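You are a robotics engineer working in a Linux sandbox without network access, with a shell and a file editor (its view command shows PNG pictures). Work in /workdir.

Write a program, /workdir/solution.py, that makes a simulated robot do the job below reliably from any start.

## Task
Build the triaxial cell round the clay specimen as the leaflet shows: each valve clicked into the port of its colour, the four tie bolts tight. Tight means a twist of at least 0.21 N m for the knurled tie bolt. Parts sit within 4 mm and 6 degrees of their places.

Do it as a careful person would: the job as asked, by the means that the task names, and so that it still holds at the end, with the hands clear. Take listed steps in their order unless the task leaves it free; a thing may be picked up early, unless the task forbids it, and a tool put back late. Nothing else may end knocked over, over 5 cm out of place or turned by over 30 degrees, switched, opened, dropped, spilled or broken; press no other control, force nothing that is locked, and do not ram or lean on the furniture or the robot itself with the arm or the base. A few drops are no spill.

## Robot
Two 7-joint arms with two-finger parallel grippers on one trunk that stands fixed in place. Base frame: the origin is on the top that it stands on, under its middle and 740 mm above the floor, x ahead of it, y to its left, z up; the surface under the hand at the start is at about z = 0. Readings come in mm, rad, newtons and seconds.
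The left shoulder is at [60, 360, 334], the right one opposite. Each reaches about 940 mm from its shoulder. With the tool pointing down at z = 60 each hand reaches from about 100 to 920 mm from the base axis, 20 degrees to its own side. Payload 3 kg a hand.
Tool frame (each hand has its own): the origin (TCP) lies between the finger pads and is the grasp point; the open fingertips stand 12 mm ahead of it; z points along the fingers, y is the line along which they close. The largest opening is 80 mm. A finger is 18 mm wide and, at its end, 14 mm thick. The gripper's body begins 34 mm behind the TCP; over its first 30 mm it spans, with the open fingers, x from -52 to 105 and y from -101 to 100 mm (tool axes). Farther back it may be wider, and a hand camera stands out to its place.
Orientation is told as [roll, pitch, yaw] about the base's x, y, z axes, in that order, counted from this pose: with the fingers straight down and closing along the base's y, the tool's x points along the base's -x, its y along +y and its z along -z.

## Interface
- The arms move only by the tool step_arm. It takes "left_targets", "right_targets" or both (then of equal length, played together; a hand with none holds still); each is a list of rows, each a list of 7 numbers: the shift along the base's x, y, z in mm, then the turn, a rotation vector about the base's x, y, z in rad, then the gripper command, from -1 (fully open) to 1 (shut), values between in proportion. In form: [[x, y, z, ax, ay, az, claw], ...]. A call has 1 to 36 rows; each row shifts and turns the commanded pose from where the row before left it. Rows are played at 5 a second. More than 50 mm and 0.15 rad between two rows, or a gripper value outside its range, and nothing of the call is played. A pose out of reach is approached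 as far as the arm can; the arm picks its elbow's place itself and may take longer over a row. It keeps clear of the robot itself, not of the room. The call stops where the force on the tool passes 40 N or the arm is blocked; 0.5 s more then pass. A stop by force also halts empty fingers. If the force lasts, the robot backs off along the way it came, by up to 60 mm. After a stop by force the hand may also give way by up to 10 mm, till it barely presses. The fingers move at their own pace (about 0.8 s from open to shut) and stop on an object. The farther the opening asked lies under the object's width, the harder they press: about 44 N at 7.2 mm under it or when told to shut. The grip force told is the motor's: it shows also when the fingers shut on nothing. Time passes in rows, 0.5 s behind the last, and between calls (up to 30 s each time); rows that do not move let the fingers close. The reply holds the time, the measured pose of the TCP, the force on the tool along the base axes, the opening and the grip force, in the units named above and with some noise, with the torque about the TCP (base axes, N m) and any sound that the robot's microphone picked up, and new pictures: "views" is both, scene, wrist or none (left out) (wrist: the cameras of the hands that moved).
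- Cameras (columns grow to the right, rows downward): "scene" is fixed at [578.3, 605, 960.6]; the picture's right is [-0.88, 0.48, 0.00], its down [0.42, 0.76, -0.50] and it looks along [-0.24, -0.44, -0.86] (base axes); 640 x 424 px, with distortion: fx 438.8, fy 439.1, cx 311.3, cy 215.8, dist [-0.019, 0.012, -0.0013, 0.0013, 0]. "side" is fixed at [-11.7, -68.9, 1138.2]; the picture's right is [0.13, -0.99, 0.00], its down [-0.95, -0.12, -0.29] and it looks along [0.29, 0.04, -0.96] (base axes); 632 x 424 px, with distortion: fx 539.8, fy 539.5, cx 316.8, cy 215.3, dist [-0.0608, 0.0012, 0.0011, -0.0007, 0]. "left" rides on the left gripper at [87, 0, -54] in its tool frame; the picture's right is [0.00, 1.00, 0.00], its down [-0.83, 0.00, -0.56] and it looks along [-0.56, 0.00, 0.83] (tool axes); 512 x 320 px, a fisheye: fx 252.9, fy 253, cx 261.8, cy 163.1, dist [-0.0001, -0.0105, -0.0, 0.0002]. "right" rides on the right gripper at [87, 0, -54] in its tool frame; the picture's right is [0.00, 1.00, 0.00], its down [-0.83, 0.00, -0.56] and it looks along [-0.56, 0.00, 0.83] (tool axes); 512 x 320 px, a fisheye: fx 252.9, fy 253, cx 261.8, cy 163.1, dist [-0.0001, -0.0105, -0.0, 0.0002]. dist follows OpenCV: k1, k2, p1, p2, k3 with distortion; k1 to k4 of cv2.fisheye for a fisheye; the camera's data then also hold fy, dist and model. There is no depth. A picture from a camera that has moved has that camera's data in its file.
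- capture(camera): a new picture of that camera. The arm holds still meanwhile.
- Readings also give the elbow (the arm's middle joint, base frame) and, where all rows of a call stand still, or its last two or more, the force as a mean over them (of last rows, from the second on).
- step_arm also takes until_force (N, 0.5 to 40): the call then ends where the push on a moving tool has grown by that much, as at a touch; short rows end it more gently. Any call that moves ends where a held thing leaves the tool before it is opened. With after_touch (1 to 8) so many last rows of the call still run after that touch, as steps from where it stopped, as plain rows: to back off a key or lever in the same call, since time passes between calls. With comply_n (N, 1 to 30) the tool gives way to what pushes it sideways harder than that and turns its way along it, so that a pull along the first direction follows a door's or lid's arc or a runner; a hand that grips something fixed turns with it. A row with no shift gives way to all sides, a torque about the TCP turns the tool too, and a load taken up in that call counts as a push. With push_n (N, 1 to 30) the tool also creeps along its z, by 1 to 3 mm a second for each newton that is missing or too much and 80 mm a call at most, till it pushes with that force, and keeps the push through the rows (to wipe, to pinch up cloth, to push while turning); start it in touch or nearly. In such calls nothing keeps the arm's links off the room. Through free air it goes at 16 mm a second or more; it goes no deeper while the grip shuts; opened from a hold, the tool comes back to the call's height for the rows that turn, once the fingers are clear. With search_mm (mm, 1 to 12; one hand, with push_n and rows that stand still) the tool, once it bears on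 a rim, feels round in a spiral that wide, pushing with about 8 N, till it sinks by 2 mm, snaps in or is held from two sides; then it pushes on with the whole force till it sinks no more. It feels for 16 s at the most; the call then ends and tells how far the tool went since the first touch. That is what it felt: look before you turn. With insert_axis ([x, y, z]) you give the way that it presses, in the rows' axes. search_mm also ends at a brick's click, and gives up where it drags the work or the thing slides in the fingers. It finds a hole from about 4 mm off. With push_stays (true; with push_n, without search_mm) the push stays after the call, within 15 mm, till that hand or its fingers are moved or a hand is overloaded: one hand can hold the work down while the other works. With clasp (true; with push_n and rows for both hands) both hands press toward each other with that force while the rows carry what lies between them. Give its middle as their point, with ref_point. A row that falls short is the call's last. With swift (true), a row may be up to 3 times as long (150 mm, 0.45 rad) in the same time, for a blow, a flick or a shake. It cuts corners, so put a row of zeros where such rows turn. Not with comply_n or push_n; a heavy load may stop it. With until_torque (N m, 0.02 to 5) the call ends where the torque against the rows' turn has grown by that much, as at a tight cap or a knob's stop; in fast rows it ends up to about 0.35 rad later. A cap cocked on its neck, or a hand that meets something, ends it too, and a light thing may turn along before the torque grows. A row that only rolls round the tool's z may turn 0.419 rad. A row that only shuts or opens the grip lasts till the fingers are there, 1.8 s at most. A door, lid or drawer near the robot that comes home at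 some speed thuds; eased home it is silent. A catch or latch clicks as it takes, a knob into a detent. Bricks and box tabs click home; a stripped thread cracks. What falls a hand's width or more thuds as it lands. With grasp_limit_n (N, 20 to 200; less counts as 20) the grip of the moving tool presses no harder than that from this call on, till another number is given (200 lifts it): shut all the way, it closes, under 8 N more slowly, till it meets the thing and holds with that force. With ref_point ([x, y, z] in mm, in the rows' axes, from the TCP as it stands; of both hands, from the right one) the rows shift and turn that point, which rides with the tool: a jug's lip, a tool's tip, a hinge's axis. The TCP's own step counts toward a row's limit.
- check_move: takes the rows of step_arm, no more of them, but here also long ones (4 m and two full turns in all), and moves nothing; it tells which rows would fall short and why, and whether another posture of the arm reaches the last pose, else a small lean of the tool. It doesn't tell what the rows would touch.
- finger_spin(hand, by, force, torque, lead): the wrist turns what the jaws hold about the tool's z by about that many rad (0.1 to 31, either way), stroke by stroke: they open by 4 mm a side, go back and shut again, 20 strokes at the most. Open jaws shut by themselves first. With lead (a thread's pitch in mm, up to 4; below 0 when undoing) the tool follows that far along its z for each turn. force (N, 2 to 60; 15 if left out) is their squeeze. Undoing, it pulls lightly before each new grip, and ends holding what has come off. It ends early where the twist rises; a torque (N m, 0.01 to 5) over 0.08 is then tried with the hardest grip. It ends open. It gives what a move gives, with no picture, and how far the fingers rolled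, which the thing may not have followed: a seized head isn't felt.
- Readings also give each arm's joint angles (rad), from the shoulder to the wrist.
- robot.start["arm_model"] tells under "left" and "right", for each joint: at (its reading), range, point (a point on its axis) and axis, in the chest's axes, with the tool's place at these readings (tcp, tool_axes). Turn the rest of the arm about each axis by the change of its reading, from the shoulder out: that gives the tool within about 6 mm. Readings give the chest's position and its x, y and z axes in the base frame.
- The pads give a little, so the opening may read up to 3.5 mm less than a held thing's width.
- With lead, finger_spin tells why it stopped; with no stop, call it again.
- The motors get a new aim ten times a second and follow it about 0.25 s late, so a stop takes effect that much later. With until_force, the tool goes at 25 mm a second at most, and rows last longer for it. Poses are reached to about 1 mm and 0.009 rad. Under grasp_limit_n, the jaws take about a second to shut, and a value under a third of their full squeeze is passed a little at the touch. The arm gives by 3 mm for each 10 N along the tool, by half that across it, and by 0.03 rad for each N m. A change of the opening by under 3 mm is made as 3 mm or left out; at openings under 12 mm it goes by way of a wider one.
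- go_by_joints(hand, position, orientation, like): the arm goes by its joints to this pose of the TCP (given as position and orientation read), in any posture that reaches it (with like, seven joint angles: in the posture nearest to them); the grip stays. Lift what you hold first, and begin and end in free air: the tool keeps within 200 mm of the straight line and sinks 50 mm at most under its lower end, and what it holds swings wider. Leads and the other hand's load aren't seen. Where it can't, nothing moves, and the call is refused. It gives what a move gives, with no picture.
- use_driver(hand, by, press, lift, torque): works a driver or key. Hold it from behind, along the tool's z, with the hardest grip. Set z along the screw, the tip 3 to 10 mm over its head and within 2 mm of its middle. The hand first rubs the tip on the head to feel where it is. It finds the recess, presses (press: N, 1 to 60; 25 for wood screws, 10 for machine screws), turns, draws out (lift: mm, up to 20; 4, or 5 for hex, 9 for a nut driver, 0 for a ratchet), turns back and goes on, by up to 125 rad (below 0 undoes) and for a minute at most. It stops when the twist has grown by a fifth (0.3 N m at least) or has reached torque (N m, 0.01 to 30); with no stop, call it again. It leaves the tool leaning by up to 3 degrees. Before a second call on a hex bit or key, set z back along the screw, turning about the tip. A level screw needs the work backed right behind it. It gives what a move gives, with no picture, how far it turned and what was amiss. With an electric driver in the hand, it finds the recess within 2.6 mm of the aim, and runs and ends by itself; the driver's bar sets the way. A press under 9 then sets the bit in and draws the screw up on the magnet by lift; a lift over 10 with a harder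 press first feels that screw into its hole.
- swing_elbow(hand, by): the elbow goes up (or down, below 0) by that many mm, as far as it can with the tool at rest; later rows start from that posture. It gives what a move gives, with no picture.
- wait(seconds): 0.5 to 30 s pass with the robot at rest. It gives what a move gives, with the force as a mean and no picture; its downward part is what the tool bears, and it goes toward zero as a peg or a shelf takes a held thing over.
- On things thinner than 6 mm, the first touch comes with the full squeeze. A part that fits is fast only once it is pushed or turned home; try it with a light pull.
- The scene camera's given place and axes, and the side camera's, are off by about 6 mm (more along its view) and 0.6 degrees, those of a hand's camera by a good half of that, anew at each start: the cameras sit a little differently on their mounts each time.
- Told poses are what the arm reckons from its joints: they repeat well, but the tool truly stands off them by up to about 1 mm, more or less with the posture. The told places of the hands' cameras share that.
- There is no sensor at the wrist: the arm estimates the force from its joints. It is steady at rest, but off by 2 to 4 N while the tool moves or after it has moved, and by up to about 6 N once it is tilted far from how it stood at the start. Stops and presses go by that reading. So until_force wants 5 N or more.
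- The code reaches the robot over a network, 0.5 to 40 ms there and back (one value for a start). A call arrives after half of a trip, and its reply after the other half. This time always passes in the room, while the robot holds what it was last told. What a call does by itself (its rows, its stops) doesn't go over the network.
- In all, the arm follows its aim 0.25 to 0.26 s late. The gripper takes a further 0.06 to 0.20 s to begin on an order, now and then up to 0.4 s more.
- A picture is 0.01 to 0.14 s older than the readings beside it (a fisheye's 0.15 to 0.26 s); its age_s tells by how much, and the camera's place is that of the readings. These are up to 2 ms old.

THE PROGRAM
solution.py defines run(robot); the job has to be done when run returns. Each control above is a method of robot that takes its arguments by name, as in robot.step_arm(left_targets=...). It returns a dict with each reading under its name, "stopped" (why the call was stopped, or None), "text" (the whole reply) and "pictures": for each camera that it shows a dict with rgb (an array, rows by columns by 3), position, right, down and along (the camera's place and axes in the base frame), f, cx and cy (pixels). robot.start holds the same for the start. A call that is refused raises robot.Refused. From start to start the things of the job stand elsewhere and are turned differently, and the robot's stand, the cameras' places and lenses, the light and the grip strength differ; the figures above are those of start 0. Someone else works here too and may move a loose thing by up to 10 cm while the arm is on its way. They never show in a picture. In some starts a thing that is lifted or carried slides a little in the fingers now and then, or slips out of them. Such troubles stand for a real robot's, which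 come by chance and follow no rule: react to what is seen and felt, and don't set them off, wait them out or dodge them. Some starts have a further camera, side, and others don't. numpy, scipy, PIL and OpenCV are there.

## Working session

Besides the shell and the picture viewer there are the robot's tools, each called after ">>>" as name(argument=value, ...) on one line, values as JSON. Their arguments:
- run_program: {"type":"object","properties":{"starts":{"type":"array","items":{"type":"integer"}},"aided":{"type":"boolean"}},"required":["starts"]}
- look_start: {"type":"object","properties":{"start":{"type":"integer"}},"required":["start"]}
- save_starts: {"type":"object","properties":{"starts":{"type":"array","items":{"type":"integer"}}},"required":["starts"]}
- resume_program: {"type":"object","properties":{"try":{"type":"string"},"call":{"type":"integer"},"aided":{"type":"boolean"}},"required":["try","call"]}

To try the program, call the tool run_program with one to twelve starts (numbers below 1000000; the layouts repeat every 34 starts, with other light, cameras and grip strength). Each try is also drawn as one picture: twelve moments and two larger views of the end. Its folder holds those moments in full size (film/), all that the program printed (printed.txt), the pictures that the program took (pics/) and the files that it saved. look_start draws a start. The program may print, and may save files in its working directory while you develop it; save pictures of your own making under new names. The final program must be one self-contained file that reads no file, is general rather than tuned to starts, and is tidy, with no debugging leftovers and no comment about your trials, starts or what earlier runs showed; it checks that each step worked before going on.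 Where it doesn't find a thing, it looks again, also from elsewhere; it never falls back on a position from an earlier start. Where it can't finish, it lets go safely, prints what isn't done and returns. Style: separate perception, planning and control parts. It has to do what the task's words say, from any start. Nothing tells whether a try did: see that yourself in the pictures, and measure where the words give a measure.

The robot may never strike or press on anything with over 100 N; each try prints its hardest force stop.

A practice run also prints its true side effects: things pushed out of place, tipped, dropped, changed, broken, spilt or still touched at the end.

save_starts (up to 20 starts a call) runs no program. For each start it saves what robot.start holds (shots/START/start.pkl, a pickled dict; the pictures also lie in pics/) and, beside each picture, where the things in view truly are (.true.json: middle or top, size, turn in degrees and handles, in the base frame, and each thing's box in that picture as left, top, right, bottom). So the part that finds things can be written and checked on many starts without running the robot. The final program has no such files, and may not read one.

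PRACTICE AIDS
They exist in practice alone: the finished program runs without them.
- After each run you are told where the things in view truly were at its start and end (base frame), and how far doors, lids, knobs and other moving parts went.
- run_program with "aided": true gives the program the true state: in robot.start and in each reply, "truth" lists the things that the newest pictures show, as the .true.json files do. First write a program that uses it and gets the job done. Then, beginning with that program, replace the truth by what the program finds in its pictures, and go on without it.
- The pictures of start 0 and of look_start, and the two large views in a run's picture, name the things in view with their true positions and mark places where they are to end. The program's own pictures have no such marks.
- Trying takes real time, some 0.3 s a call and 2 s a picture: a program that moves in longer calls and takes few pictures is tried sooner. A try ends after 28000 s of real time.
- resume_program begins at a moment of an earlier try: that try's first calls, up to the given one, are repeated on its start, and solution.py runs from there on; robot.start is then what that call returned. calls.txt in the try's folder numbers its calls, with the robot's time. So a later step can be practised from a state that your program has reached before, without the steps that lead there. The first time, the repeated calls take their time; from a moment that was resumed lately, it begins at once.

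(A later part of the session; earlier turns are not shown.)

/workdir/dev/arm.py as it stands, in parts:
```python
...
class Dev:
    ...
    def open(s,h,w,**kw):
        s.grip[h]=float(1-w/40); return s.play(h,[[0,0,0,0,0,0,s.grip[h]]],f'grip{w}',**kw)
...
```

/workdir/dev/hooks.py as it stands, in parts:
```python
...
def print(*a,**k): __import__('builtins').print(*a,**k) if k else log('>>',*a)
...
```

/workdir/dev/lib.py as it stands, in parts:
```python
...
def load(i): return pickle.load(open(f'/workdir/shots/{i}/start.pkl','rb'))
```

```bash
cd /workdir; grep -n "state\|==" runs/024*/log.txt | sed -n 58,330p | sed -E 's/p=\[[^]]*\] //; s/\[[0-9.]+, [0-9.]+, ([0-9.]+)\]/\1/g' | awk 'NR<45 || (NR>66 && NR<100) || (NR>135 && NR<200)' | cut -c1-200
```

```text
159:[1539.0]     state R F=[0.9, -1.3, 2.9] Tz=0.27 w=27.8 g=38.5 [0.09 0.2 ] [(107.0, -115.0), (108.0, -143.0), (107.0, -46.0), (108.0, -112.0)]
161:[1546.8]     state R F=[2.2, -1.2, 1.7] Tz=0.1 w=27.6 g=38.2 [-0.26  0.4 ] [(107.0, -115.0), (108.0, -143.0), (107.0, -45.0), (108.0, -112.0)]
163:[1554.6]     state R F=[-0.5, 2.5, 2.3] Tz=0.55 w=27.6 g=38.2 [0.24 0.6 ] [(107.0, -115.0), (108.0, -143.0), (107.0, -45.0), (108.0, -112.0)]
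165:[1564.8]     state R F=[-1.1, -4.6, 4.5] Tz=0.15 w=27.6 g=38.0 [0.09 1.81] [(107.0, -115.0), (108.0, -143.0), (107.0, -46.0), (108.0, -112.0)]
168:[1577.8]     state R F=[1.3, -1.4, 2.1] Tz=0.18 w=27.8 g=38.5 [0.02 0.22] [(107.0, -115.0), (108.0, -143.0), (107.0, -46.0), (108.0, -112.0)]
170:[1585.6]     state R F=[-1.9, -1.1, 2.3] Tz=0.19 w=27.6 g=37.5 [-0.16  0.42] [(107.0, -115.0), (108.0, -143.0), (107.0, -46.0), (108.0, -112.0)]
172:[1593.7]     state R F=1.8 Tz=-0.28 w=27.8 g=38.0 [-0.18  0.74] [(107.0, -115.0), (108.0, -143.0), (107.0, -46.0), (108.0, -112.0)]
174:[1601.4]     state R F=[-1.8, -1.9, 0.2] Tz=0.08 w=27.6 g=38.0 [-0.24  0.94] [(107.0, -115.0), (108.0, -143.0), (107.0, -46.0), (108.0, -112.0)]
176:[1609.2]     state R F=[-3.7, -2.6, 0.3] Tz=0.04 w=27.6 g=37.9 [0.02 1.14] [(107.0, -115.0), (108.0, -143.0), (107.0, -46.0), (108.0, -112.0)]
178:[1617.1]     state R F=1.5 Tz=-0.14 w=28.0 g=38.2 [-0.16  1.36] [(107.0, -115.0), (108.0, -143.0), (107.0, -46.0), (108.0, -112.0)]
180:[1624.9]     state R F=[-3.6, -2.7, 2.6] Tz=-0.31 w=27.2 g=38.1 [-0.16  1.57] [(107.0, -115.0), (108.0, -143.0), (107.0, -46.0), (108.0, -112.0)]
183:[1636.5]     state R F=[-0.7, -1.5, 0.8] Tz=-0.2 w=28.0 g=37.9 [-0.16  0.27] [(107.0, -115.0), (108.0, -143.0), (107.0, -45.0), (108.0, -112.0)]
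185:[1645.0]     state R F=[-0.7, -1.5, 0.7] Tz=0.12 w=28.0 g=38.2 [-0.1   0.77] [(107.0, -115.0), (108.0, -143.0), (107.0, -46.0), (108.0, -112.0)]
187:[1652.8]     state R F=[0.4, -0.2, 1.5] Tz=-0.05 w=27.6 g=38.1 [-0.26  0.97] [(107.0, -115.0), (108.0, -143.0), (107.0, -45.0), (108.0, -112.0)]
189:[1660.8]     state R F=[1.1, 1.1, -0.1] Tz=-0.28 w=27.8 g=38.1 [-0.13  1.26] [(107.0, -115.0), (108.0, -143.0), (107.0, -45.0), (108.0, -112.0)]
191:[1669.9]     state R F=[-1.6, 0.0, 0.5] Tz=-0.22 w=28.0 g=38.0 [-0.11  1.85] [(107.0, -115.0), (108.0, -143.0), (107.0, -46.0), (108.0, -112.0)]
194:[1682.0]     state R F=[-0.3, 0.6, 0.9] Tz=-0.21 w=27.8 g=38.2 [-0.03  0.2 ] [(107.0, -115.0), (108.0, -143.0), (107.0, -46.0), (108.0, -112.0)]
196:[1692.9]     state R F=[-2.8, 1.8, 0.9] Tz=-0.14 w=28.0 g=37.8 [-0.09  1.32] [(107.0, -115.0), (108.0, -143.0), (107.0, -47.0), (108.0, -112.0)]
198:[1701.5]     state R F=[-1.6, 3.1, 2.5] Tz=0.21 w=27.8 g=38.4 [0.02 1.87] [(107.0, -115.0), (108.0, -143.0), (107.0, -47.0), (108.0, -112.0)]
201:[1715.3]     state R F=[0.2, -2.0, 3.4] Tz=0.28 w=27.8 g=38.2 [-0.08  0.24] [(107.0, -115.0), (108.0, -143.0), (107.0, -47.0), (108.0, -112.0)]
203:[1723.1]     state R F=1.1 Tz=-0.33 w=27.6 g=38.0 [-0.2   0.44] [(107.0, -115.0), (108.0, -143.0), (107.0, -47.0), (108.0, -112.0)]
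205:[1731.2]     state R F=[-0.4, -3.7, 0.7] Tz=-0.2 w=28.0 g=38.0 [-0.14  0.77] [(107.0, -115.0), (108.0, -143.0), (107.0, -47.0), (108.0, -112.0)]
207:[1740.1]     state R F=[1.6, -0.9, 0.4] Tz=0.26 w=28.0 g=38.0 [-0.    1.32] [(107.0, -115.0), (108.0, -143.0), (107.0, -47.0), (108.0, -112.0)]
209:[1748.0]     state R F=[0.4, -0.3, 1.6] Tz=0.2 w=27.6 g=38.0 [-0.19  1.53] [(107.0, -115.0), (108.0, -143.0), (107.0, -47.0), (108.0, -112.0)]
212:[1760.5]     state R F=1.3 Tz=-0.24 w=28.0 g=38.0 [-0.04  0.25] [(107.0, -115.0), (108.0, -143.0), (107.0, -47.0), (108.0, -112.0)]
214:[1769.1]     state R F=0.2 Tz=-0.3 w=28.0 g=37.9 [-0.21  0.82] [(107.0, -115.0), (108.0, -143.0), (107.0, -47.0), (108.0, -112.0)]
216:[1776.9]     state R F=[-4.2, -3.4, 0.8] Tz=0.08 w=27.2 g=38.5 [-0.21  1.03] [(107.0, -115.0), (108.0, -143.0), (107.0, -46.0), (108.0, -112.0)]
218:[1784.8]     state R F=[-0.6, 1.5, 1.2] Tz=-0.27 w=27.8 g=38.4 [-0.2   1.28] [(107.0, -115.0), (108.0, -143.0), (107.0, -47.0), (108.0, -112.0)]
220:[1794.1]     state R F=[-2.1, 0.0, 1.6] Tz=0.0 w=27.8 g=38.0 [-0.11  1.93] [(107.0, -115.0), (108.0, -143.0), (107.0, -47.0), (108.0, -112.0)]
223:[1807.2]     state R F=[-1.1, -3.6, 0.3] Tz=-0.24 w=28.0 g=37.9 [-0.15  0.25] [(107.0, -115.0), (108.0, -143.0), (107.0, -47.0), (108.0, -112.0)]
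225:[1815.9]     state R F=[-2.3, -0.2, 0.9] Tz=0.28 w=28.0 g=38.1 [-0.09  0.85] [(107.0, -115.0), (108.0, -143.0), (107.0, -47.0), (108.0, -112.0)]
227:[1823.7]     state R F=[-3.2, -0.4, 1.1] Tz=-0.12 w=27.2 g=37.6 [-0.11  1.06] [(107.0, -115.0), (108.0, -143.0), (107.0, -47.0), (108.0, -112.0)]
229:[1831.6]     state R F=[-1.5, -0.1, 0.7] Tz=0.37 w=28.0 g=38.0 [0.09 1.29] [(107.0, -115.0), (108.0, -143.0), (107.0, -47.0), (108.0, -112.0)]
231:[1839.4]     state R F=[-5.9, -2.9, 2.2] Tz=0.15 w=27.6 g=37.9 [-0.13  1.49] [(107.0, -115.0), (108.0, -143.0), (107.0, -46.0), (108.0, -112.0)]
233:[1847.5]     state R F=1.4 Tz=0.19 w=27.8 g=37.5 [0.07 1.8 ] [(107.0, -115.0), (108.0, -143.0), (107.0, -47.0), (108.0, -112.0)]
236:[1860.9]     state R F=[-0.8, -0.3, 1.0] Tz=-0.05 w=27.6 g=38.0 [-0.04  0.24] [(107.0, -115.0), (108.0, -143.0), (107.0, -47.0), (108.0, -112.0)]
238:[1868.8]     state R F=[0.0, -1.8, 2.0] Tz=-0.01 w=27.2 g=38.4 [-0.26  0.48] [(107.0, -115.0), (108.0, -143.0), (107.0, -46.0), (108.0, -112.0)]
240:[1876.7]     state R F=[-1.0, -0.1, 2.0] Tz=-0.14 w=27.6 g=38.1 [-0.11  0.74] [(107.0, -115.0), (108.0, -143.0), (107.0, -46.0), (108.0, -112.0)]
242:[1885.8]     state R F=[-0.1, -0.4, 2.1] Tz=0.23 w=27.6 g=38.2 [-0.03  1.32] [(107.0, -115.0), (108.0, -143.0), (107.0, -47.0), (108.0, -112.0)]
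244:[1893.6]     state R F=1.2 Tz=-0.37 w=26.8 g=38.7 [-0.42  1.55] [(107.0, -115.0), (108.0, -143.0), (107.0, -46.0), (108.0, -112.0)]
247:[1906.1]     state R F=[-0.6, 0.9, 2.0] Tz=-0.07 w=27.6 g=38.0 [-0.1   0.22] [(107.0, -115.0), (108.0, -143.0), (107.0, -46.0), (108.0, -112.0)]
249:[1915.0]     state R F=[-0.9, -2.0, 2.2] Tz=0.19 w=27.6 g=38.5 [-0.05  0.76] [(107.0, -115.0), (108.0, -143.0), (107.0, -46.0), (108.0, -112.0)]
251:[1923.6]     state R F=[-1.5, -1.2, 0.8] Tz=-0.11 w=27.6 g=38.4 [-0.09  1.31] [(107.0, -115.0), (108.0, -143.0), (107.0, -46.0), (108.0, -112.0)]
253:[1931.4]     state R F=[-2.7, -0.6, 0.7] Tz=-0.06 w=27.0 g=37.6 [-0.3   1.53] [(107.0, -115.0), (108.0, -143.0), (107.0, -46.0), (108.0, -112.0)]
316:[2172.1]     state L F=[-2.6, 1.0, -0.7] Tz=-0.09 w=28.0 g=38.4 [-0.19  0.63] [(107.0, -114.0), (107.0, -94.0), (107.0, -45.0), (108.0, -112.0)]
318:[2179.9]     state L F=[-2.2, -0.7, -0.8] Tz=0.06 w=27.2 g=37.6 [-0.05  0.83] [(107.0, -114.0), (107.0, -93.0), (107.0, -45.0), (108.0, -112.0)]
320:[2187.8]     state L F=[-3.2, 0.7, -1.2] Tz=0.03 w=27.8 g=38.4 [-0.02  1.05] [(107.0, -114.0), (107.0, -96.0), (107.0, -45.0), (108.0, -112.0)]
322:[2195.6]     state L F=[-0.4, 1.1, -1.1] Tz=-0.24 w=27.8 g=37.7 [-0.27  1.25] [(107.0, -114.0), (107.0, -96.0), (107.0, -45.0), (108.0, -112.0)]
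324:[2203.8]     state L F=[-1.8, 4.5, 0.7] Tz=0.06 w=27.8 g=37.7 [-0.03  1.61] [(107.0, -114.0), (107.0, -96.0), (107.0, -45.0), (108.0, -112.0)]
327:[2216.1]     state L F=[0.5, -0.8, -1.0] Tz=0.08 w=27.8 g=38.2 [-0.07  0.21] [(107.0, -114.0), (107.0, -97.0), (107.0, -45.0), (108.0, -112.0)]
329:[2224.3]     state L F=[-4.1, 1.2, -0.8] Tz=-0.08 w=27.8 g=38.0 [-0.15  0.59] [(107.0, -114.0), (107.0, -98.0), (107.0, -45.0), (108.0, -112.0)]
331:[2233.4]     state L F=[-1.5, 0.3, -1.5] Tz=-0.22 w=28.0 g=37.3 [-0.22  1.16] [(107.0, -114.0), (107.0, -99.0), (107.0, -45.0), (108.0, -112.0)]
333:[2242.4]     state L F=[-1.9, 3.2, -0.1] Tz=0.17 w=28.0 g=37.9 [-0.06  1.72] [(107.0, -114.0), (107.0, -100.0), (107.0, -45.0), (108.0, -112.0)]
336:[2254.7]     state L F=[-1.5, -3.3, 0.9] Tz=0.19 w=28.0 g=38.2 [-0.08  0.2 ] [(107.0, -114.0), (107.0, -100.0), (107.0, -45.0), (108.0, -112.0)]
338:[2262.5]     state L F=[0.2, 0.4, -2.4] Tz=-0.05 w=27.2 g=38.0 [-0.17  0.4 ] [(107.0, -114.0), (107.0, -100.0), (107.0, -45.0), (108.0, -112.0)]
340:[2270.4]     state L F=[-2.0, -0.7, -1.5] Tz=0.2 w=27.8 g=38.1 [-0.07  0.65] [(107.0, -114.0), (107.0, -101.0), (107.0, -45.0), (108.0, -112.0)]
342:[2278.2]     state L F=[-1.6, -0.8, 0.6] Tz=0.04 w=27.6 g=38.0 [-0.24  0.85] [(107.0, -114.0), (107.0, -101.0), (107.0, -45.0), (108.0, -112.0)]
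344:[2286.0]     state L F=[-3.1, 0.3, 0.7] Tz=0.03 w=27.6 g=38.3 [0.04 1.06] [(107.0, -114.0), (107.0, -101.0), (107.0, -45.0), (108.0, -112.0)]
346:[2293.8]     state L F=[-1.8, 1.5, -0.2] Tz=-0.14 w=28.0 g=38.4 [-0.15  1.26] [(107.0, -114.0), (107.0, -101.0), (107.0, -45.0), (108.0, -112.0)]
348:[2302.0]     state L F=[1.4, 4.3, -2.1] Tz=0.27 w=27.4 g=38.0 [-0.   1.8] [(107.0, -114.0), (107.0, -101.0), (107.0, -45.0), (108.0, -112.0)]
351:[2315.7]     state L F=[-2.0, 0.6, -0.8] Tz=0.25 w=28.0 g=37.6 [-0.06  0.2 ] [(107.0, -114.0), (107.0, -102.0), (107.0, -45.0), (108.0, -112.0)]
353:[2323.6]     state L F=[-2.1, 0.3, -0.8] Tz=0.21 w=27.4 g=38.3 [-0.08  0.41] [(107.0, -114.0), (107.0, -102.0), (107.0, -45.0), (108.0, -112.0)]
355:[2331.6]     state L F=[0.8, 0.2, -0.1] Tz=0.4 w=28.0 g=38.4 [0.02 0.69] [(107.0, -114.0), (107.0, -102.0), (107.0, -45.0), (108.0, -112.0)]
357:[2339.4]     state L F=[-3.2, 1.8, -0.4] Tz=-0.02 w=27.6 g=38.2 [-0.06  0.89] [(107.0, -114.0), (107.0, -102.0), (107.0, -45.0), (108.0, -112.0)]
359:[2347.9]     state L F=[-3.0, 1.8, -1.8] Tz=0.33 w=27.8 g=37.6 [-0.04  1.36] [(107.0, -114.0), (107.0, -102.0), (107.0, -45.0), (108.0, -112.0)]
361:[2355.8]     state L F=[-1.3, 4.6, 0.5] Tz=0.06 w=27.2 g=37.8 [-0.04  1.56] [(107.0, -114.0), (107.0, -102.0), (107.0, -45.0), (108.0, -112.0)]
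364:[2369.1]     state L F=[-1.1, 1.7, -0.2] Tz=0.2 w=27.6 g=37.7 [-0.   0.2] [(107.0, -114.0), (107.0, -103.0), (107.0, -45.0), (108.0, -112.0)]
366:[2377.6]     state L F=[-0.9, -0.1, 0.0] Tz=0.05 w=27.6 g=38.0 [0.01 0.73] [(107.0, -114.0), (107.0, -103.0), (107.0, -45.0), (108.0, -112.0)]
368:[2386.8]     state L F=[-2.1, 0.8, -1.5] Tz=0.2 w=27.4 g=38.0 [-0.06  1.21] [(107.0, -114.0), (107.0, -103.0), (107.0, -45.0), (108.0, -112.0)]
370:[2394.7]     state L F=[-1.3, 0.5, -2.3] Tz=0.01 w=27.0 g=37.9 [-0.25  1.45] [(107.0, -114.0), (107.0, -102.0), (107.0, -45.0), (108.0, -112.0)]
372:[2402.7]     state L F=[-3.0, -0.5, -1.5] Tz=0.19 w=27.4 g=37.9 [-0.05  1.73] [(107.0, -114.0), (107.0, -103.0), (107.0, -45.0), (108.0, -112.0)]
375:[2415.3]     state L F=[-5.1, 3.1, 1.2] Tz=0.36 w=28.0 g=38.1 [0.1 0.2] [(107.0, -114.0), (107.0, -103.0), (107.0, -45.0), (108.0, -112.0)]
377:[2423.1]     state L F=[-6.0, 0.8, 2.1] Tz=0.07 w=27.6 g=38.1 [-0.08  0.41] [(107.0, -114.0), (107.0, -103.0), (107.0, -45.0), (108.0, -112.0)]
379:[2430.9]     state L F=[2.9, 0.9, -2.8] Tz=0.35 w=27.2 g=38.2 [0.16 0.61] [(107.0, -114.0), (107.0, -103.0), (107.0, -45.0), (108.0, -112.0)]
381:[2440.4]     state L F=[-2.4, 1.1, 0.0] Tz=0.11 w=27.4 g=38.2 [-0.04  1.25] [(107.0, -114.0), (107.0, -104.0), (107.0, -45.0), (108.0, -112.0)]
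383:[2448.4]     state L F=[-0.9, 2.3, -1.6] Tz=0.03 w=26.8 g=38.1 [-0.32  1.5 ] [(107.0, -114.0), (107.0, -103.0), (107.0, -45.0), (108.0, -112.0)]
385:[2448.4] == recover
489:[2844.8]     state R F=[1.2, -0.6, 3.3] Tz=0.15 w=26.8 g=37.8 [-0.03  1.57] [(107.0, -115.0), (107.0, -110.0), (107.0, -45.0), (107.0, -65.0)]
492:[2858.0]     state R F=[0.1, -1.3, 3.4] Tz=0.13 w=27.6 g=37.9 [-0.05  0.21] [(107.0, -115.0), (107.0, -109.0), (107.0, -45.0), (107.0, -65.0)]
494:[2865.8]     state R F=1.7 Tz=-0.28 w=27.2 g=37.8 [-0.16  0.42] [(107.0, -115.0), (107.0, -109.0), (107.0, -45.0), (107.0, -65.0)]
496:[2873.9]     state R F=[-0.1, 3.6, 1.2] Tz=-0.09 w=27.6 g=37.7 [-0.1   0.75] [(107.0, -115.0), (107.0, -109.0), (107.0, -45.0), (107.0, -64.0)]
498:[2882.4]     state R F=[-0.8, 1.0, 2.9] Tz=0.22 w=27.6 g=38.0 [0.01 1.3 ] [(107.0, -115.0), (107.0, -109.0), (107.0, -45.0), (107.0, -64.0)]
500:[2890.3]     state R F=[-0.3, 0.5, 2.5] Tz=-0.03 w=27.2 g=38.0 [-0.28  1.51] [(107.0, -115.0), (107.0, -109.0), (107.0, -45.0), (107.0, -64.0)]
503:[2902.0]     state R F=[-1.0, 1.6, 3.5] Tz=-0.12 w=27.6 g=38.0 [-0.06  0.21] [(107.0, -115.0), (107.0, -109.0), (107.0, -45.0), (107.0, -64.0)]
505:[2912.5]     state R F=[-0.1, -1.4, 3.9] Tz=0.1 w=27.6 g=38.0 [-0.17  1.33] [(107.0, -115.0), (107.0, -109.0), (107.0, -45.0), (107.0, -64.0)]
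507:[2920.3]     state R F=[0.1, -2.3, 3.7] Tz=0.0 w=26.8 g=37.8 [-0.27  1.55] [(107.0, -115.0), (107.0, -109.0), (107.0, -45.0), (107.0, -64.0)]
510:[2932.0]     state R F=[0.8, -0.4, 4.0] Tz=0.26 w=27.6 g=37.8 [0.14 0.2 ] [(107.0, -115.0), (107.0, -109.0), (107.0, -45.0), (107.0, -64.0)]
512:[2939.8]     state R F=[0.6, -0.9, 4.6] Tz=-0.11 w=27.2 g=38.3 [-0.31  0.41] [(107.0, -115.0), (107.0, -109.0), (107.0, -45.0), (107.0, -64.0)]
514:[2947.7]     state R F=4.5 Tz=0.33 w=27.2 g=38.0 [0.09 0.63] [(107.0, -115.0), (107.0, -109.0), (107.0, -45.0), (107.0, -64.0)]
516:[2955.6]     state R F=2.5 Tz=-0.32 w=27.6 g=37.7 [-0.25  0.87] [(107.0, -115.0), (107.0, -109.0), (107.0, -45.0), (107.0, -64.0)]
518:[2963.5]     state R F=3.9 Tz=0.53 w=27.0 g=37.8 [0.31 1.09] [(107.0, -115.0), (107.0, -109.0), (107.0, -45.0), (107.0, -64.0)]
520:[2965.5] == draw_tight bolt 3
528:[2995.0]     state L F=[-1.2, -0.8, -1.0] Tz=-0.12 w=27.8 g=38.1 [0.21 0.28] [(107.0, -115.0), (107.0, -110.0), (107.0, -45.0), (107.0, -64.0)]
530:[3003.7]     state L F=[-0.6, 2.0, -2.8] Tz=-0.04 w=28.0 g=37.9 [0.19 0.86] [(107.0, -115.0), (107.0, -110.0), (107.0, -45.0), (107.0, -64.0)]
532:[3014.7]     state L F=[-3.5, -0.5, -0.3] Tz=-0.01 w=27.4 g=37.8 [0.11 1.86] [(107.0, -115.0), (107.0, -111.0), (107.0, -45.0), (107.0, -64.0)]
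535:[3027.5]     state L F=[-1.4, 1.4, -1.0] Tz=-0.06 w=28.0 g=38.4 [0.15 0.31] [(107.0, -115.0), (107.0, -111.0), (107.0, -45.0), (107.0, -64.0)]
537:[3035.4]     state L F=[-3.0, 0.2, -1.0] Tz=-0.12 w=27.6 g=37.8 [-0.    0.55] [(107.0, -115.0), (107.0, -111.0), (107.0, -45.0), (107.0, -64.0)]
539:[3043.4]     state L F=[-1.8, 0.1, -1.9] Tz=0.33 w=27.8 g=38.1 [0.15 0.83] [(107.0, -115.0), (107.0, -111.0), (107.0, -45.0), (107.0, -64.0)]
541:[3051.2]     state L F=[-1.6, 3.0, -2.1] Tz=-0.14 w=27.6 g=38.0 [0.02 1.03] [(107.0, -115.0), (107.0, -110.0), (107.0, -45.0), (107.0, -64.0)]
543:[3059.4]     state L F=[-2.2, 1.2, -2.0] Tz=-0.17 w=28.0 g=38.5 [0.05 1.38] [(107.0, -115.0), (107.0, -111.0), (107.0, -45.0), (107.0, -64.0)]
545:[3067.2]     state L F=[-2.2, 1.8, -2.3] Tz=-0.29 w=27.4 g=38.2 [-0.13  1.59] [(107.0, -115.0), (107.0, -110.0), (107.0, -45.0), (107.0, -64.0)]
548:[3079.3]     state L F=[-0.6, 0.9, -1.1] Tz=0.27 w=27.6 g=37.8 [0.27 0.3 ] [(107.0, -115.0), (107.0, -110.0), (107.0, -45.0), (107.0, -64.0)]
550:[3087.1]     state L F=[-2.0, 1.5, -1.2] Tz=0.1 w=27.2 g=38.2 [0.07 0.51] [(107.0, -115.0), (107.0, -110.0), (107.0, -45.0), (107.0, -64.0)]
552:[3095.2]     state L F=[-1.7, -0.2, -1.2] Tz=-0.01 w=27.6 g=38.1 [0.18 0.83] [(107.0, -115.0), (107.0, -110.0), (107.0, -45.0), (107.0, -64.0)]
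554:[3104.4]     state L F=[-3.1, 0.4, -1.5] Tz=0.04 w=27.2 g=37.4 [-0.1   1.57] [(107.0, -115.0), (107.0, -110.0), (107.0, -45.0), (107.0, -64.0)]
557:[3117.2]     state L F=[-2.6, -1.0, -1.5] Tz=0.32 w=27.6 g=38.3 [0.23 0.28] [(107.0, -115.0), (107.0, -110.0), (107.0, -45.0), (107.0, -64.0)]
559:[3125.0]     state L F=[-3.6, -0.6, -1.0] Tz=-0.13 w=27.2 g=37.3 [0.02 0.51] [(107.0, -115.0), (107.0, -110.0), (107.0, -45.0), (107.0, -64.0)]
561:[3133.2]     state L F=[-2.5, -0.8, -1.3] Tz=-0.22 w=27.6 g=38.4 [-0.06  0.83] [(107.0, -115.0), (107.0, -110.0), (107.0, -44.0), (107.0, -64.0)]
563:[3142.1]     state L F=[-2.0, 1.6, -1.6] Tz=-0.19 w=27.6 g=38.2 [0.01 1.36] [(107.0, -115.0), (107.0, -111.0), (107.0, -44.0), (107.0, -64.0)]
565:[3151.1]     state L F=[-2.5, 0.8, 0.5] Tz=0.03 w=27.6 g=38.3 [0.2 1.9] [(107.0, -115.0), (107.0, -111.0), (107.0, -44.0), (107.0, -64.0)]
568:[3164.8]     state L F=[-2.1, -0.5, -1.5] Tz=0.09 w=27.6 g=37.9 [0.25 0.32] [(107.0, -115.0), (107.0, -111.0), (107.0, -44.0), (107.0, -64.0)]
570:[3173.9]     state L F=[-3.6, -0.2, -1.8] Tz=0.21 w=27.6 g=38.1 [0.19 0.86] [(107.0, -115.0), (107.0, -111.0), (107.0, -44.0), (107.0, -64.0)]
572:[3181.7]     state L F=[-1.5, -1.0, -2.8] Tz=0.0 w=27.2 g=37.5 [-0.11  1.08] [(107.0, -115.0), (107.0, -111.0), (107.0, -44.0), (107.0, -64.0)]
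574:[3189.7]     state L F=[-3.4, -0.1, -2.8] Tz=0.28 w=27.6 g=38.1 [0.16 1.35] [(107.0, -115.0), (107.0, -111.0), (107.0, -44.0), (107.0, -64.0)]
576:[3197.6]     state L F=[-2.7, 0.2, -2.2] Tz=-0.23 w=27.2 g=38.2 [-0.14  1.59] [(107.0, -115.0), (107.0, -111.0), (107.0, -44.0), (107.0, -64.0)]
579:[3210.3]     state L F=[-1.9, 0.0, -1.5] Tz=0.05 w=27.6 g=38.1 [0.18 0.32] [(107.0, -115.0), (107.0, -111.0), (107.0, -44.0), (107.0, -64.0)]
581:[3219.1]     state L F=[-2.2, -0.8, -1.6] Tz=-0.06 w=27.6 g=38.4 [0.15 0.83] [(107.0, -115.0), (107.0, -111.0), (107.0, -44.0), (107.0, -64.0)]
583:[3228.1]     state L F=[-3.0, 2.4, -2.8] Tz=0.19 w=27.6 g=37.9 [0.12 1.41] [(107.0, -115.0), (107.0, -111.0), (107.0, -44.0), (107.0, -64.0)]
585:[3235.9]     state L F=[-2.7, 1.9, -1.2] Tz=0.02 w=27.0 g=37.7 [-0.1   1.62] [(107.0, -115.0), (107.0, -111.0), (107.0, -44.0), (107.0, -64.0)]
588:[3249.5]     state L F=[-4.4, 0.6, -3.2] Tz=0.07 w=27.6 g=38.0 [0.22 0.3 ] [(107.0, -115.0), (107.0, -111.0), (107.0, -44.0), (107.0, -64.0)]
590:[3258.4]     state L F=[-1.7, 3.3, -0.2] Tz=0.27 w=27.6 g=38.1 [0.23 0.84] [(107.0, -115.0), (107.0, -111.0), (107.0, -44.0), (107.0, -64.0)]
592:[3260.5] == draw_tight bolt 4
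600:[3291.3]     state R F=[2.3, -1.8, 4.7] Tz=-0.17 w=27.6 g=37.9 [-0.17  0.21] [(107.0, -115.0), (107.0, -111.0), (107.0, -44.0), (107.0, -63.0)]
602:[3299.3]     state R F=[-0.4, -5.6, 3.5] Tz=0.22 w=27.6 g=38.0 [0.12 0.52] [(107.0, -115.0), (107.0, -111.0), (107.0, -44.0), (107.0, -68.0)]
604:[3307.1]     state R F=[-0.2, -8.7, 6.6] Tz=-0.05 w=27.8 g=38.6 [-0.07  0.72] [(107.0, -115.0), (107.0, -111.0), (107.0, -44.0), (107.0, -68.0)]
606:[3314.9]     state R F=[-0.1, -7.5, 3.4] Tz=-0.01 w=27.0 g=37.6 [-0.01  0.93] [(107.0, -115.0), (107.0, -111.0), (107.0, -44.0), (107.0, -68.0)]
608:[3322.8]     state R F=[-7.3, -2.6, 6.4] Tz=0.15 w=27.8 g=38.3 [0.08 1.14] [(107.0, -115.0), (107.0, -111.0), (107.0, -44.0), (107.0, -69.0)]
610:[3331.8]     state R F=[-6.4, -5.0, 6.0] Tz=-0.11 w=26.2 g=38.0 [-0.16  1.7 ] [(107.0, -116.0), (107.0, -112.0), (107.0, -45.0), (107.0, -70.0)]
613:[3345.2]     state R F=[5.2, -1.6, 4.3] Tz=0.02 w=27.6 g=37.9 [-0.01  0.22] [(107.0, -115.0), (107.0, -110.0), (107.0, -44.0), (107.0, -71.0)]
615:[3353.7]     state R F=[-4.1, -4.7, 4.9] Tz=0.0 w=27.6 g=37.8 [-0.01  0.66] [(107.0, -115.0), (107.0, -110.0), (107.0, -44.0), (107.0, -72.0)]
617:[3361.5]     state R F=[0.0, -7.0, 4.1] Tz=0.07 w=27.4 g=38.2 [-0.02  0.86] [(107.0, -115.0), (107.0, -110.0), (107.0, -44.0), (107.0, -72.0)]
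619:[3369.7]     state R F=[-1.5, 2.4, 3.1] Tz=0.1 w=27.6 g=37.9 [0.08 1.22] [(107.0, -115.0), (107.0, -110.0), (107.0, -44.0), (107.0, -73.0)]
621:[3377.6]     state R F=[-3.3, -6.9, 4.6] Tz=0.01 w=27.2 g=38.0 [-0.07  1.44] [(107.0, -115.0), (107.0, -110.0), (107.0, -44.0), (107.0, -73.0)]
623:[3385.6]     state R F=[-3.1, 2.2, 3.5] Tz=0.22 w=27.4 g=38.0 [0.1  1.74] [(107.0, -115.0), (107.0, -110.0), (107.0, -44.0), (107.0, -74.0)]
626:[3400.1]     state R F=[0.5, -2.7, 5.7] Tz=-0.01 w=27.6 g=38.5 [0.01 0.2 ] [(107.0, -115.0), (107.0, -110.0), (107.0, -44.0), (107.0, -74.0)]
628:[3407.9]     state R F=[2.4, -0.8, 2.2] Tz=-0.05 w=27.2 g=37.7 [-0.16  0.42] [(107.0, -115.0), (107.0, -110.0), (107.0, -44.0), (107.0, -74.0)]
630:[3415.9]     state R F=[-4.7, 0.0, 2.6] Tz=0.17 w=27.6 g=38.0 [0.06 0.71] [(107.0, -115.0), (107.0, -110.0), (107.0, -44.0), (107.0, -74.0)]
632:[3423.8]     state R F=[1.1, -12.7, 6.3] Tz=-0.17 w=27.2 g=37.8 [-0.15  0.92] [(107.0, -115.0), (107.0, -110.0), (107.0, -44.0), (107.0, -74.0)]
634:[3431.6]     state R F=[-3.4, -7.2, 6.7] Tz=0.08 w=26.8 g=38.4 [0.12 1.13] [(107.0, -115.0), (107.0, -110.0), (107.0, -44.0), (107.0, -75.0)]
636:[3439.4]     state R F=[-3.6, -14.3, 7.7] Tz=0.16 w=26.0 g=38.3 [0.01 1.34] [(107.0, -115.0), (107.0, -110.0), (107.0, -44.0), (107.0, -75.0)]
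638:[3447.3]     state R F=[-6.1, -18.3, 9.1] Tz=-0.02 w=22.4 g=37.8 [-0.09  1.56] [(107.0, -115.0), (107.0, -110.0), (107.0, -44.0), (107.0, -75.0)]
```

```bash
cd /workdir; cat runs/024*/printed.txt | tail -20; python3 - <<'E'
import pickle
s=pickle.load(open('/workdir/runs/024_start28/shots.pkl','rb'))
for t in s[0]['truth']:
    if 'knur' in t['name'] or 'base' in t['name']: print(t)
E
```

```text
{'name': 'cell base', 'centre': [253.0, 69.0, 22.0], 'size': [150.0, 176.0, 44.0], 'yaw': 4.0, 'tilt': 0, 'foot_top_z': [0.0, 44.0]}
{'name': 'knurled tie bolt', 'centre': [211.0, 45.0, 115.0], 'size': [28.0, 28.0, 191.0], 'yaw': -69.0, 'tilt': 1, 'foot_top_z': [19.0, 211.0]}
{'name': 'knurled tie bolt', 'centre': [298.0, 53.0, 115.0], 'size': [28.0, 28.0, 191.0], 'yaw': -60.0, 'tilt': 0, 'foot_top_z': [19.0, 210.0]}
{'name': 'knurled tie bolt', 'centre': [290.0, 142.0, 107.0], 'size': [28.0, 28.0, 191.0], 'yaw': -91.0, 'tilt': 1, 'foot_top_z': [11.0, 203.0]}
{'name': 'knurled tie bolt', 'centre': [203.0, 132.0, 115.0], 'size': [28.0, 28.0, 191.0], 'yaw': -43.0, 'tilt': 1, 'foot_top_z': [19.0, 211.0]}
```

```bash
cd /workdir; grep -l finger_spin runs/*/log.txt runs/*/printed.txt 2>/dev/null; grep -h "finger_spin" runs/*/log.txt | cut -c1-520 | head -50
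```

```text
(no output)
```

```bash
cd /workdir; ls runs; grep -l finger_spin runs/*/calls.txt runs/*/solution.py; grep -h "spin" runs/*/log.txt runs/*/printed.txt 2>/dev/null| cut -c1-520 | head -50
```

```text
003_start0
004_start13
005_start13
006_start13
007_start28
008_start28
009_start28
010_start28
011_start28
012_start28
013_start28
014_start28
015_start28
016_start34
016_start38
016_start39
016_start40
016_start44
016_start45
016_start46
016_start59
017_start46
018_start28
019_start28
019_start46
020_start28
021_start28
021_start46
022_start28
022_start46
023_start28
024_start28
runs/012_start28/calls.txt
runs/013_start28/calls.txt
runs/014_start28/calls.txt
runs/015_start28/calls.txt
runs/012_start28/solution.py
runs/013_start28/solution.py
runs/014_start28/solution.py
runs/015_start28/solution.py
spin p=[211.0, 43.4, 208.7] F=[1.4, -0.7, 1.1] Tz=0.07 w=41.8 g=0.0 stops so far: 1, the hardest at 40 N | fingers rolled: 16.581 | strokes: 6
spin p=[209.9, 43.3, 206.6] F=[0.8, 0.0, 1.2] Tz=0.03 w=41.8 g=0.1 stops so far: 1, the hardest at 40 N | fingers rolled: 15.708 | strokes: 6
spin p=[210.2, 44.8, 203.3] F=[1.2, -1.6, -0.1] Tz=-0.04 w=41.8 g=0.0 stops so far: 1, the hardest at 40 N | fingers rolled: 15.708 | strokes: 6
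spin p=[210.2, 44.7, 198.7] F=[0.3, -0.7, 1.1] Tz=-0.12 w=42.0 g=0.1 stops so far: 1, the hardest at 40 N | fingers rolled: 15.708 | strokes: 6
spin p=[209.3, 44.5, 194.6] F=[0.2, -0.4, -0.3] Tz=-0.03 w=42.2 g=0.0 stops so far: 1, the hardest at 40 N | fingers rolled: 15.097 | strokes: 7 | stopped: the twist at the wrist rose to the torque asked for
spin 0.3 t=237.3 p=[209.9, 46.4, 203.0] o=[0.003, -0.01, -0.558] F=[0.4, -0.7, 0.8] M=[0.07, -0.04, 0.03] w=42.0 g=0.1 | fingers rolled: 0.297 | strokes: 1
spin 1 t=251.6 p=[210.2, 46.6, 202.2] o=[-0.005, -0.02, -0.497] F=[-0.7, -0.9, 0.3] M=[0.01, -0.03, -0.07] w=42.0 g=0.1 | fingers rolled: 0.995 | strokes: 2
spin 1 t=266.0 p=[210.8, 46.2, 202.2] o=[-0.01, -0.019, -0.435] F=[0.3, -0.5, 1.3] M=[0.0, -0.04, 0.07] w=42.2 g=0.0 | fingers rolled: 0.995 | strokes: 2
spin 2 t=288.4 p=[210.7, 46.3, 201.9] o=[-0.019, -0.019, -0.326] F=[-0.3, 0.0, 0.8] M=[-0.09, 0.03, -0.06] w=42.0 g=0.1 | fingers rolled: 2.007 | strokes: 3
spin 3 t=311.6 p=[210.6, 46.3, 201.5] o=[-0.026, -0.024, -0.187] F=[0.4, 0.2, 0.5] M=[-0.05, 0.01, -0.08] w=42.0 g=0.0 | fingers rolled: 3.002 | strokes: 3
spin 3 t=334.5 p=[210.7, 46.3, 201.9] o=[-0.031, -0.019, -0.054] F=[1.5, 0.3, 0.3] M=[-0.1, 0.18, -0.07] w=42.2 g=0.1 | fingers rolled: 3.002 | strokes: 3
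spin 6 t=361.9 p=[211.0, 46.3, 201.4] o=[-0.033, -0.009, 0.218] F=[0.0, -0.2, 1.0] M=[0.0, 0.01, -0.06] w=42.2 g=0.1 | fingers rolled: 6.004 | strokes: 3
spin t=410.6 p=[210.6, 46.4, 199.9] o=[-0.011, 0.007, -0.473] F=[1.0, -0.6, 0.9] M=[0.03, -0.07, 0.07] w=44.0 g=0.0 | fingers rolled: 15.708 | strokes: 6
spin t=474.4 p=[210.4, 46.9, 195.3] o=[-0.002, 0.007, -0.471] F=[0.5, -0.3, 0.7] M=[0.03, -0.02, -0.05] w=44.0 g=0.0 | fingers rolled: 15.708 | strokes: 6
spin t=542.7 p=[291.6, 140.8, 199.8] o=[0.005, -0.002, -0.518] F=[1.2, -0.3, 0.7] M=[-0.01, 0.09, 0.0] w=43.8 g=0.1 | fingers rolled: 15.708 | strokes: 6
spin t=603.2 p=[291.5, 141.0, 195.9] o=[0.002, 0.014, -0.515] F=[0.5, -0.1, 0.7] M=[0.05, 0.13, 0.02] w=43.8 g=0.0 | fingers rolled: 15.708 | strokes: 6
spin t=671.8 p=[297.6, 52.9, 200.1] o=[-0.002, -0.017, -0.264] F=[1.1, 0.2, 0.4] M=[-0.03, 0.13, -0.08] w=44.0 g=0.1 | fingers rolled: 15.708 | strokes: 6
spin t=734.9 p=[298.6, 52.6, 196.5] o=[-0.01, -0.016, -0.274] F=[0.6, -1.3, -0.3] M=[0.05, 0.03, -0.01] w=44.0 g=0.1 | fingers rolled: 15.708 | strokes: 6
spin t=804.8 p=[203.4, 134.6, 200.8] o=[0.007, 0.011, -0.26] F=[0.4, -1.2, 0.6] M=[0.11, -0.07, -0.02] w=42.0 g=0.0 | fingers rolled: 15.708 | strokes: 6
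spin t=867.3 p=[204.7, 134.9, 197.3] o=[0.005, -0.009, -0.258] F=[1.4, -0.1, 0.4] M=[0.03, 0.12, 0.02] w=42.0 g=0.0 | fingers rolled: 15.708 | strokes: 6
spin t=919.4 p=[209.9, 46.1, 193.0] o=[-0.002, 0.002, 2.405] F=[-0.6, -0.3, -0.4] M=[0.06, -0.05, 0.02] w=44.0 g=0.0 | fingers rolled: 7.243 | strokes: 5 | stopped: the twist at the wrist rose to the torque asked for
spin t=975.7 p=[292.0, 140.2, 195.2] o=[0.0, -0.007, 1.293] F=[0.2, -1.1, 1.0] M=[0.07, -0.07, -0.06] w=42.8 g=0.0 | fingers rolled: 4.294 | strokes: 4 | stopped: it turns too hard, or the strokes slip, at about 0.35 N m
spin t=1031.1 p=[290.9, 39.1, 194.6] o=[-0.002, -0.004, 1.903] F=[0.6, -0.2, 0.3] M=[0.09, 0.12, -0.09] w=43.2 g=0.0 | fingers rolled: 5.76 | strokes: 5 | stopped: the twist at the wrist rose to the torque asked for
spin t=1085.7 p=[204.2, 129.2, 193.6] o=[0.007, 0.0, 0.597] F=[1.4, 0.2, 0.9] M=[-0.06, 0.22, 0.0] w=43.2 g=0.0 | fingers rolled: 5.794 | strokes: 4 | stopped: the twist at the wrist rose to the torque asked for
```

```bash
cd /workdir; cat runs/015*/printed.txt | cut -c1-260 | tail -50; grep -n "finger_spin" runs/015*/solution.py runs/014*/solution.py runs/013*/solution.py runs/012*/solution.py | cut -c1-250; grep spin runs/015*/calls.txt | cut -c1-250
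```

```text
runs/015_start28/solution.py:12:        r=a.call('finger_spin',hand=a.hand,by=12,force=20,torque=tq,lead=1.25); note(a,'spin'); brief('spun')
runs/014_start28/solution.py:20:            r=a.call('finger_spin',hand=a.hand,by=15.7,force=20,torque=0.3,lead=1.25); note(a,'spin'); tr(a,*N)
runs/013_start28/solution.py:9:        r=a.call('finger_spin',hand=a.hand,by=by,force=20,torque=0.3,lead=1.25); note(a,f'spin {by}'); tr(a,*N); log(a.q)
runs/012_start28/solution.py:16:            r=a.call('finger_spin',hand=a.hand,by=25,force=20,torque=[0.3,0.3,0.26,0.35][k],lead=1.25); note(a,'spin'); log('     ',r['clock'],[k for k in r if not k.startswith(('left','right'))], r['stopped'])
272 410.6 s finger_spin
273 474.4 s finger_spin
281 542.7 s finger_spin
282 603.2 s finger_spin
292 671.8 s finger_spin
293 734.9 s finger_spin
303 804.8 s finger_spin
304 867.3 s finger_spin
311 919.4 s finger_spin
337 975.7 s finger_spin
347 1031.1 s finger_spin
375 1085.7 s finger_spin
```

```bash
cd /workdir; ls runs/015*; cat runs/015*/log.txt | cut -c1-420 | tail -50; sed -n 1,30p runs/015*/solution.py | cut -c1-220
```

```text
calls.txt
film
film.png
log.txt
pics
printed.txt
shots.pkl
solution.py
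 step3 yaw 1.752 Tz 0.35 F [-1.9, -3.3, 4.3] [([247.0, 60.0, 22.0], -1.0, 0), ([247.0, 84.0, 184.0], -92.0, 0)] stops so far: 2, the hardest at 40 N
 step4 yaw 1.712 Tz -0.01 F [-3.0, -5.3, 6.2] [([247.0, 60.0, 22.0], -1.0, 0), ([247.0, 84.0, 184.0], -92.0, 0)] stops so far: 2, the hardest at 40 N
 step5 yaw 1.674 Tz -0.01 F [3.1, 1.2, 0.3] [([247.0, 60.0, 22.0], -1.0, 0), ([247.0, 84.0, 184.0], -92.0, 0)] stops so far: 2, the hardest at 40 N
 step6 yaw 1.633 Tz -0.05 F [1.8, 0.4, 0.0] [([247.0, 60.0, 22.0], -1.0, 0), ([247.0, 84.0, 184.0], -92.0, 0)] stops so far: 2, the hardest at 40 N
 step7 yaw 1.595 Tz 0.02 F [0.5, -1.2, 1.4] [([247.0, 60.0, 22.0], -1.0, 0), ([247.0, 84.0, 184.0], -92.0, 0)] stops so far: 2, the hardest at 40 N
wall 06:47:17 1051.6
   gj err [ 0.    0.   -0.   -0.   -0.01  0.    0.01] stops so far: 2, the hardest at 40 N
   gj err [-0.15  0.01  0.15  0.   -0.01 -0.    0.01] stops so far: 2, the hardest at 40 N
  plan 0.1s cost 0.5 yaw -180 q [ 0.61  0.13  0.68  2.33 -0.12  0.72 -1.77]
spin t=1085.7 p=[204.2, 129.2, 193.6] o=[0.007, 0.0, 0.597] F=[1.4, 0.2, 0.9] M=[-0.06, 0.22, 0.0] w=43.2 g=0.0 | fingers rolled: 5.794 | strokes: 4 | stopped: the twist at the wrist rose to the torque asked for
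spun yaw 0.597 Tz 0.0 F [1.4, 0.2, 0.9] [([247.0, 60.0, 22.0], -1.0, 0), ([247.0, 84.0, 184.0], -92.0, 0), ([204.0, 129.0, 107.0], -69.0, 0)]  rolled: 5.794 | strokes: 4 | stopped: the twist at the wrist rose to the torque asked for
shut yaw 0.599 Tz -0.07 F [1.7, 0.4, 0.9] [([247.0, 60.0, 22.0], -1.0, 0), ([247.0, 84.0, 184.0], -92.0, 0), ([204.0, 129.0, 107.0], -69.0, 0)] stops so far: 2, the hardest at 40 N
 step0 yaw 0.499 Tz 0.22 F [-0.6, -1.0, 2.3] [([247.0, 60.0, 22.0], -1.0, 0), ([247.0, 84.0, 184.0], -92.0, 0), ([204.0, 129.0, 107.0], -74.0, 0)] stops so far: 2, the hardest at 40 N
 step1 yaw 0.4 Tz 0.34 F [1.0, 2.3, -0.8] [([247.0, 60.0, 22.0], -1.0, 0), ([247.0, 84.0, 184.0], -92.0, 0), ([204.0, 129.0, 107.0], -80.0, 0)] stops so far: 2, the hardest at 40 N
 step2 yaw 0.302 Tz 0.29 F [0.9, 1.5, 0.8] [([247.0, 60.0, 22.0], -1.0, 0), ([247.0, 84.0, 184.0], -92.0, 0), ([204.0, 129.0, 107.0], -85.0, 0)] stops so far: 2, the hardest at 40 N
 step3 yaw 0.206 Tz 0.12 F [-0.1, -3.3, 1.9] [([247.0, 60.0, 22.0], -1.0, 0), ([247.0, 84.0, 184.0], -92.0, 0), ([204.0, 129.0, 107.0], -90.0, 0)] stops so far: 2, the hardest at 40 N
 step4 yaw 0.106 Tz 0.43 F [-1.9, 2.5, 0.5] [([247.0, 60.0, 22.0], -1.0, 0), ([247.0, 84.0, 184.0], -92.0, 0), ([204.0, 129.0, 107.0], -93.0, 0)] stops so far: 2, the hardest at 40 N
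 step5 yaw 0.004 Tz 0.1 F [-0.6, -1.2, 4.0] [([247.0, 60.0, 22.0], -1.0, 0), ([247.0, 84.0, 184.0], -92.0, 0), ([204.0, 129.0, 107.0], -93.0, 0)] stops so far: 2, the hardest at 40 N
 step6 yaw -0.098 Tz 0.06 F [-1.1, -1.3, 2.0] [([247.0, 60.0, 22.0], -1.0, 0), ([247.0, 84.0, 184.0], -92.0, 0), ([204.0, 129.0, 107.0], -94.0, 0)] stops so far: 2, the hardest at 40 N
 step7 yaw -0.199 Tz 0.08 F [-4.3, -0.6, 1.8] [([247.0, 60.0, 22.0], -1.0, 0), ([247.0, 84.0, 184.0], -92.0, 0), ([204.0, 129.0, 107.0], -94.0, 0)] stops so far: 2, the hardest at 40 N
 step8 yaw -0.304 Tz 0.1 F [-5.4, 3.5, 2.0] [([247.0, 60.0, 22.0], -1.0, 0), ([247.0, 84.0, 184.0], -92.0, 0), ([204.0, 129.0, 107.0], -94.0, 0)] stops so far: 2, the hardest at 40 N
 step9 yaw -0.393 Tz 0.32 F [-3.4, 3.7, 2.3] [([247.0, 60.0, 22.0], -1.0, 0), ([247.0, 84.0, 184.0], -92.0, 0), ([204.0, 129.0, 107.0], -95.0, 0)] stops so far: 2, the hardest at 40 N
 step10 yaw -0.494 Tz 0.44 F [-1.9, 2.7, 2.2] [([247.0, 60.0, 22.0], -1.0, 0), ([247.0, 84.0, 184.0], -92.0, 0), ([204.0, 129.0, 107.0], -96.0, 0)] stops so far: 2, the hardest at 40 N
 step11 yaw -0.593 Tz 0.32 F [-4.0, 2.2, 4.1] [([247.0, 60.0, 22.0], -1.0, 0), ([247.0, 84.0, 184.0], -92.0, 0), ([204.0, 129.0, 107.0], -97.0, 0)] stops so far: 2, the hardest at 40 N
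 step12 yaw -0.696 Tz 0.41 F [-1.1, 4.4, 0.5] [([247.0, 60.0, 22.0], -1.0, 0), ([247.0, 84.0, 184.0], -92.0, 0), ([204.0, 129.0, 107.0], -97.0, 0)] stops so far: 2, the hardest at 40 N
 step13 yaw -0.796 Tz 0.14 F [0.4, 3.9, 1.7] [([247.0, 60.0, 22.0], -1.0, 0), ([247.0, 84.0, 184.0], -92.0, 0), ([204.0, 129.0, 107.0], -98.0, 0)] stops so far: 2, the hardest at 40 N
wall 06:49:17 1117.4
   gj err [ 0.02 -0.01 -0.02 -0.   -0.01  0.01  0.  ] stops so far: 2, the hardest at 40 N
   gj err [ 0.03 -0.04 -0.03 -0.   -0.08  0.02  0.06] stops so far: 2, the hardest at 40 N
   gj err [ 0.05 -0.05 -0.06 -0.01 -0.07  0.04  0.04] stops so far: 2, the hardest at 40 N
  plan 0.2s cost 2.4 yaw -75 q [ 1.07 -0.36 -1.21  2.96 -0.86  0.46  2.  ]
piston grip t=1130.2 p=[363.2, -324.7, 112.1] o=[0.0, -0.004, -1.303] F=[-0.3, 0.2, 0.9] M=[-0.01, -0.13, -0.06] w=12.0 g=38.7 
lifted t=1132.2 p=[362.2, -325.2, 182.9] o=[0.002, 0.005, -1.312] F=[0.5, -0.3, -1.3] M=[-0.04, 0.06, -0.15] w=12.0 g=37.8 
   gj err [ 0.05 -0.01 -0.04 -0.01 -0.03  0.01  0.03] stops so far: 2, the hardest at 40 N
   gj err [ 0.04  0.   -0.03 -0.   -0.01  0.01  0.01] stops so far: 2, the hardest at 40 N
   gj err [ 0.04  0.   -0.04 -0.   -0.02  0.    0.01] stops so far: 2, the hardest at 40 N
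  plan 0.1s cost 0.7 yaw -30 q [ 1.09 -0.14  0.08  2.28  0.01  1.    1.68]
piston True t=1144.4 p=[252.1, 94.4, 313.6] o=[-0.005, 0.002, -0.524] F=[-0.6, 0.1, 1.1] M=[0.04, -0.11, 0.04] w=11.8 g=37.8 | @ 4 (right hand): touch
      T [('loading', [251.0, 94.0, 264.0], -61.0, 0)]
   gj err [ 0.03  0.   -0.03 -0.01 -0.01  0.01  0.01] stops so far: 2, the hardest at 40 N
   gj err [-0.    0.    0.   -0.   -0.01  0.01  0.  ] stops so far: 2, the hardest at 40 N
  plan 0.1s cost 0.4 yaw -90 q [ 0.43  0.51 -0.12  2.35  0.21  0.28  1.68]
anvil grip t=1157.9 p=[540.0, -227.2, 16.2] o=[0.004, 0.005, -1.574] F=[0.8, 0.1, -0.5] M=[0.04, 0.0, -0.09] w=25.6 g=30.0 
lifted t=1159.8 p=[539.8, -227.2, 86.0] o=[-0.004, -0.005, -1.574] F=[0.1, 0.0, -2.0] M=[0.12, 0.06, -0.11] w=25.6 g=29.8 
   gj err [ 0.04  0.   -0.04 -0.   -0.01  0.    0.01] stops so far: 2, the hardest at 40 N
   gj err [ 0.01  0.   -0.01  0.   -0.   -0.    0.  ] stops so far: 2, the hardest at 40 N
  plan 0.1s cost 0.5 yaw -30 q [ 0.61 -0.2   0.54  2.24  0.11  1.07  1.61]
anvil True t=1168.8 p=[251.7, 93.9, 331.1] o=[-0.002, 0.0, -0.525] F=[0.3, -1.3, 0.2] M=[0.1, 0.02, 0.02] w=25.6 g=30.0 | @ 9 (right hand): touch
      T [('loading', [251.0, 94.0, 264.0], -61.0, 0), ('piston ', [251.0, 93.0, 326.0], -94.0, 0)]
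wall 06:50:11 1172.7
import sys; sys.path.insert(0,'/workdir/dev')
from exp2 import *
def run(robot):
  try:
    t0=time.time(); log('wall',time.strftime('%X'))
    rig=Rig(robot); world28(rig); rig.things.update(pickle.load(open('/workdir/runs/014_start28/T.pkl','rb'))); T=rig.things; L,R=rig.arms['left'],rig.arms['right']; x=X(rig); a=R
    N=('knur','top p','cell b'); a.asked_opening=44
    def brief(tag):
        l=rig.reply; log(tag,'yaw',l['right_orientation'][2],'Tz',l['right_ft_torque'][2],'F',l['right_wrist_force'],[(t['centre'],t['yaw'],t['tilt']) for t in l['truth'] if t['name'].startswith(('cell','top p')) or t['n
    for k,tq in ((0,0.3),(1,0.45),(2,0.3),(3,0.3)):
        h=T['base'](BOLT_HOLES[k]); g=reach(rig,a,vec(h[:2],196),ALL,40,tuple(T),44); a.glide(g,50); a.settle(g)
        r=a.call('finger_spin',hand=a.hand,by=12,force=20,torque=tq,lead=1.25); note(a,'spin'); brief('spun')
        if k!=1:
            a.set_opening(0,200); a.rest(1); brief('shut')
            for i in range(8 if k!=3 else 14):
                a.play([vec(0,0,0,0,0,-0.04 if k!=3 else -0.1)]); a.rest(0.6); brief(f' step{i}')
                if abs(rig.reply['right_ft_torque'][2])>1.3: break
        a.set_opening(44); a.glide(a.pose.shifted(EZ*40)); shot(a,'spun'); log('wall',time.strftime('%X'),rig.reply['clock'])
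    x.pick(R,'piston',vec(T['piston'].p[:2],112),ALL,30,200,up=70,without=('bolt rack',))
    x.over(a,207,up=30,stop=5); t=a.feel(-80*EZ,6,15); note(a,f'piston {t}'); x.drop(a,30); shot(a,'piston after'); tr(a,'load','specimen','clay')
    x.pick(R,'anvil',vec(T['anvil'].p[:2],16),ALL,44,30,up=70)
    x.over(a,T['piston'].p[2]+115,up=30,stop=5); t=a.feel(-30*EZ,6,10); note(a,f'anvil {t}'); x.drop(a,44); shot(a,'anvil after'); tr(a,'load','pist','specimen','clay')
    log('wall',time.strftime('%X'),rig.reply['clock'])
  finally: save()
```

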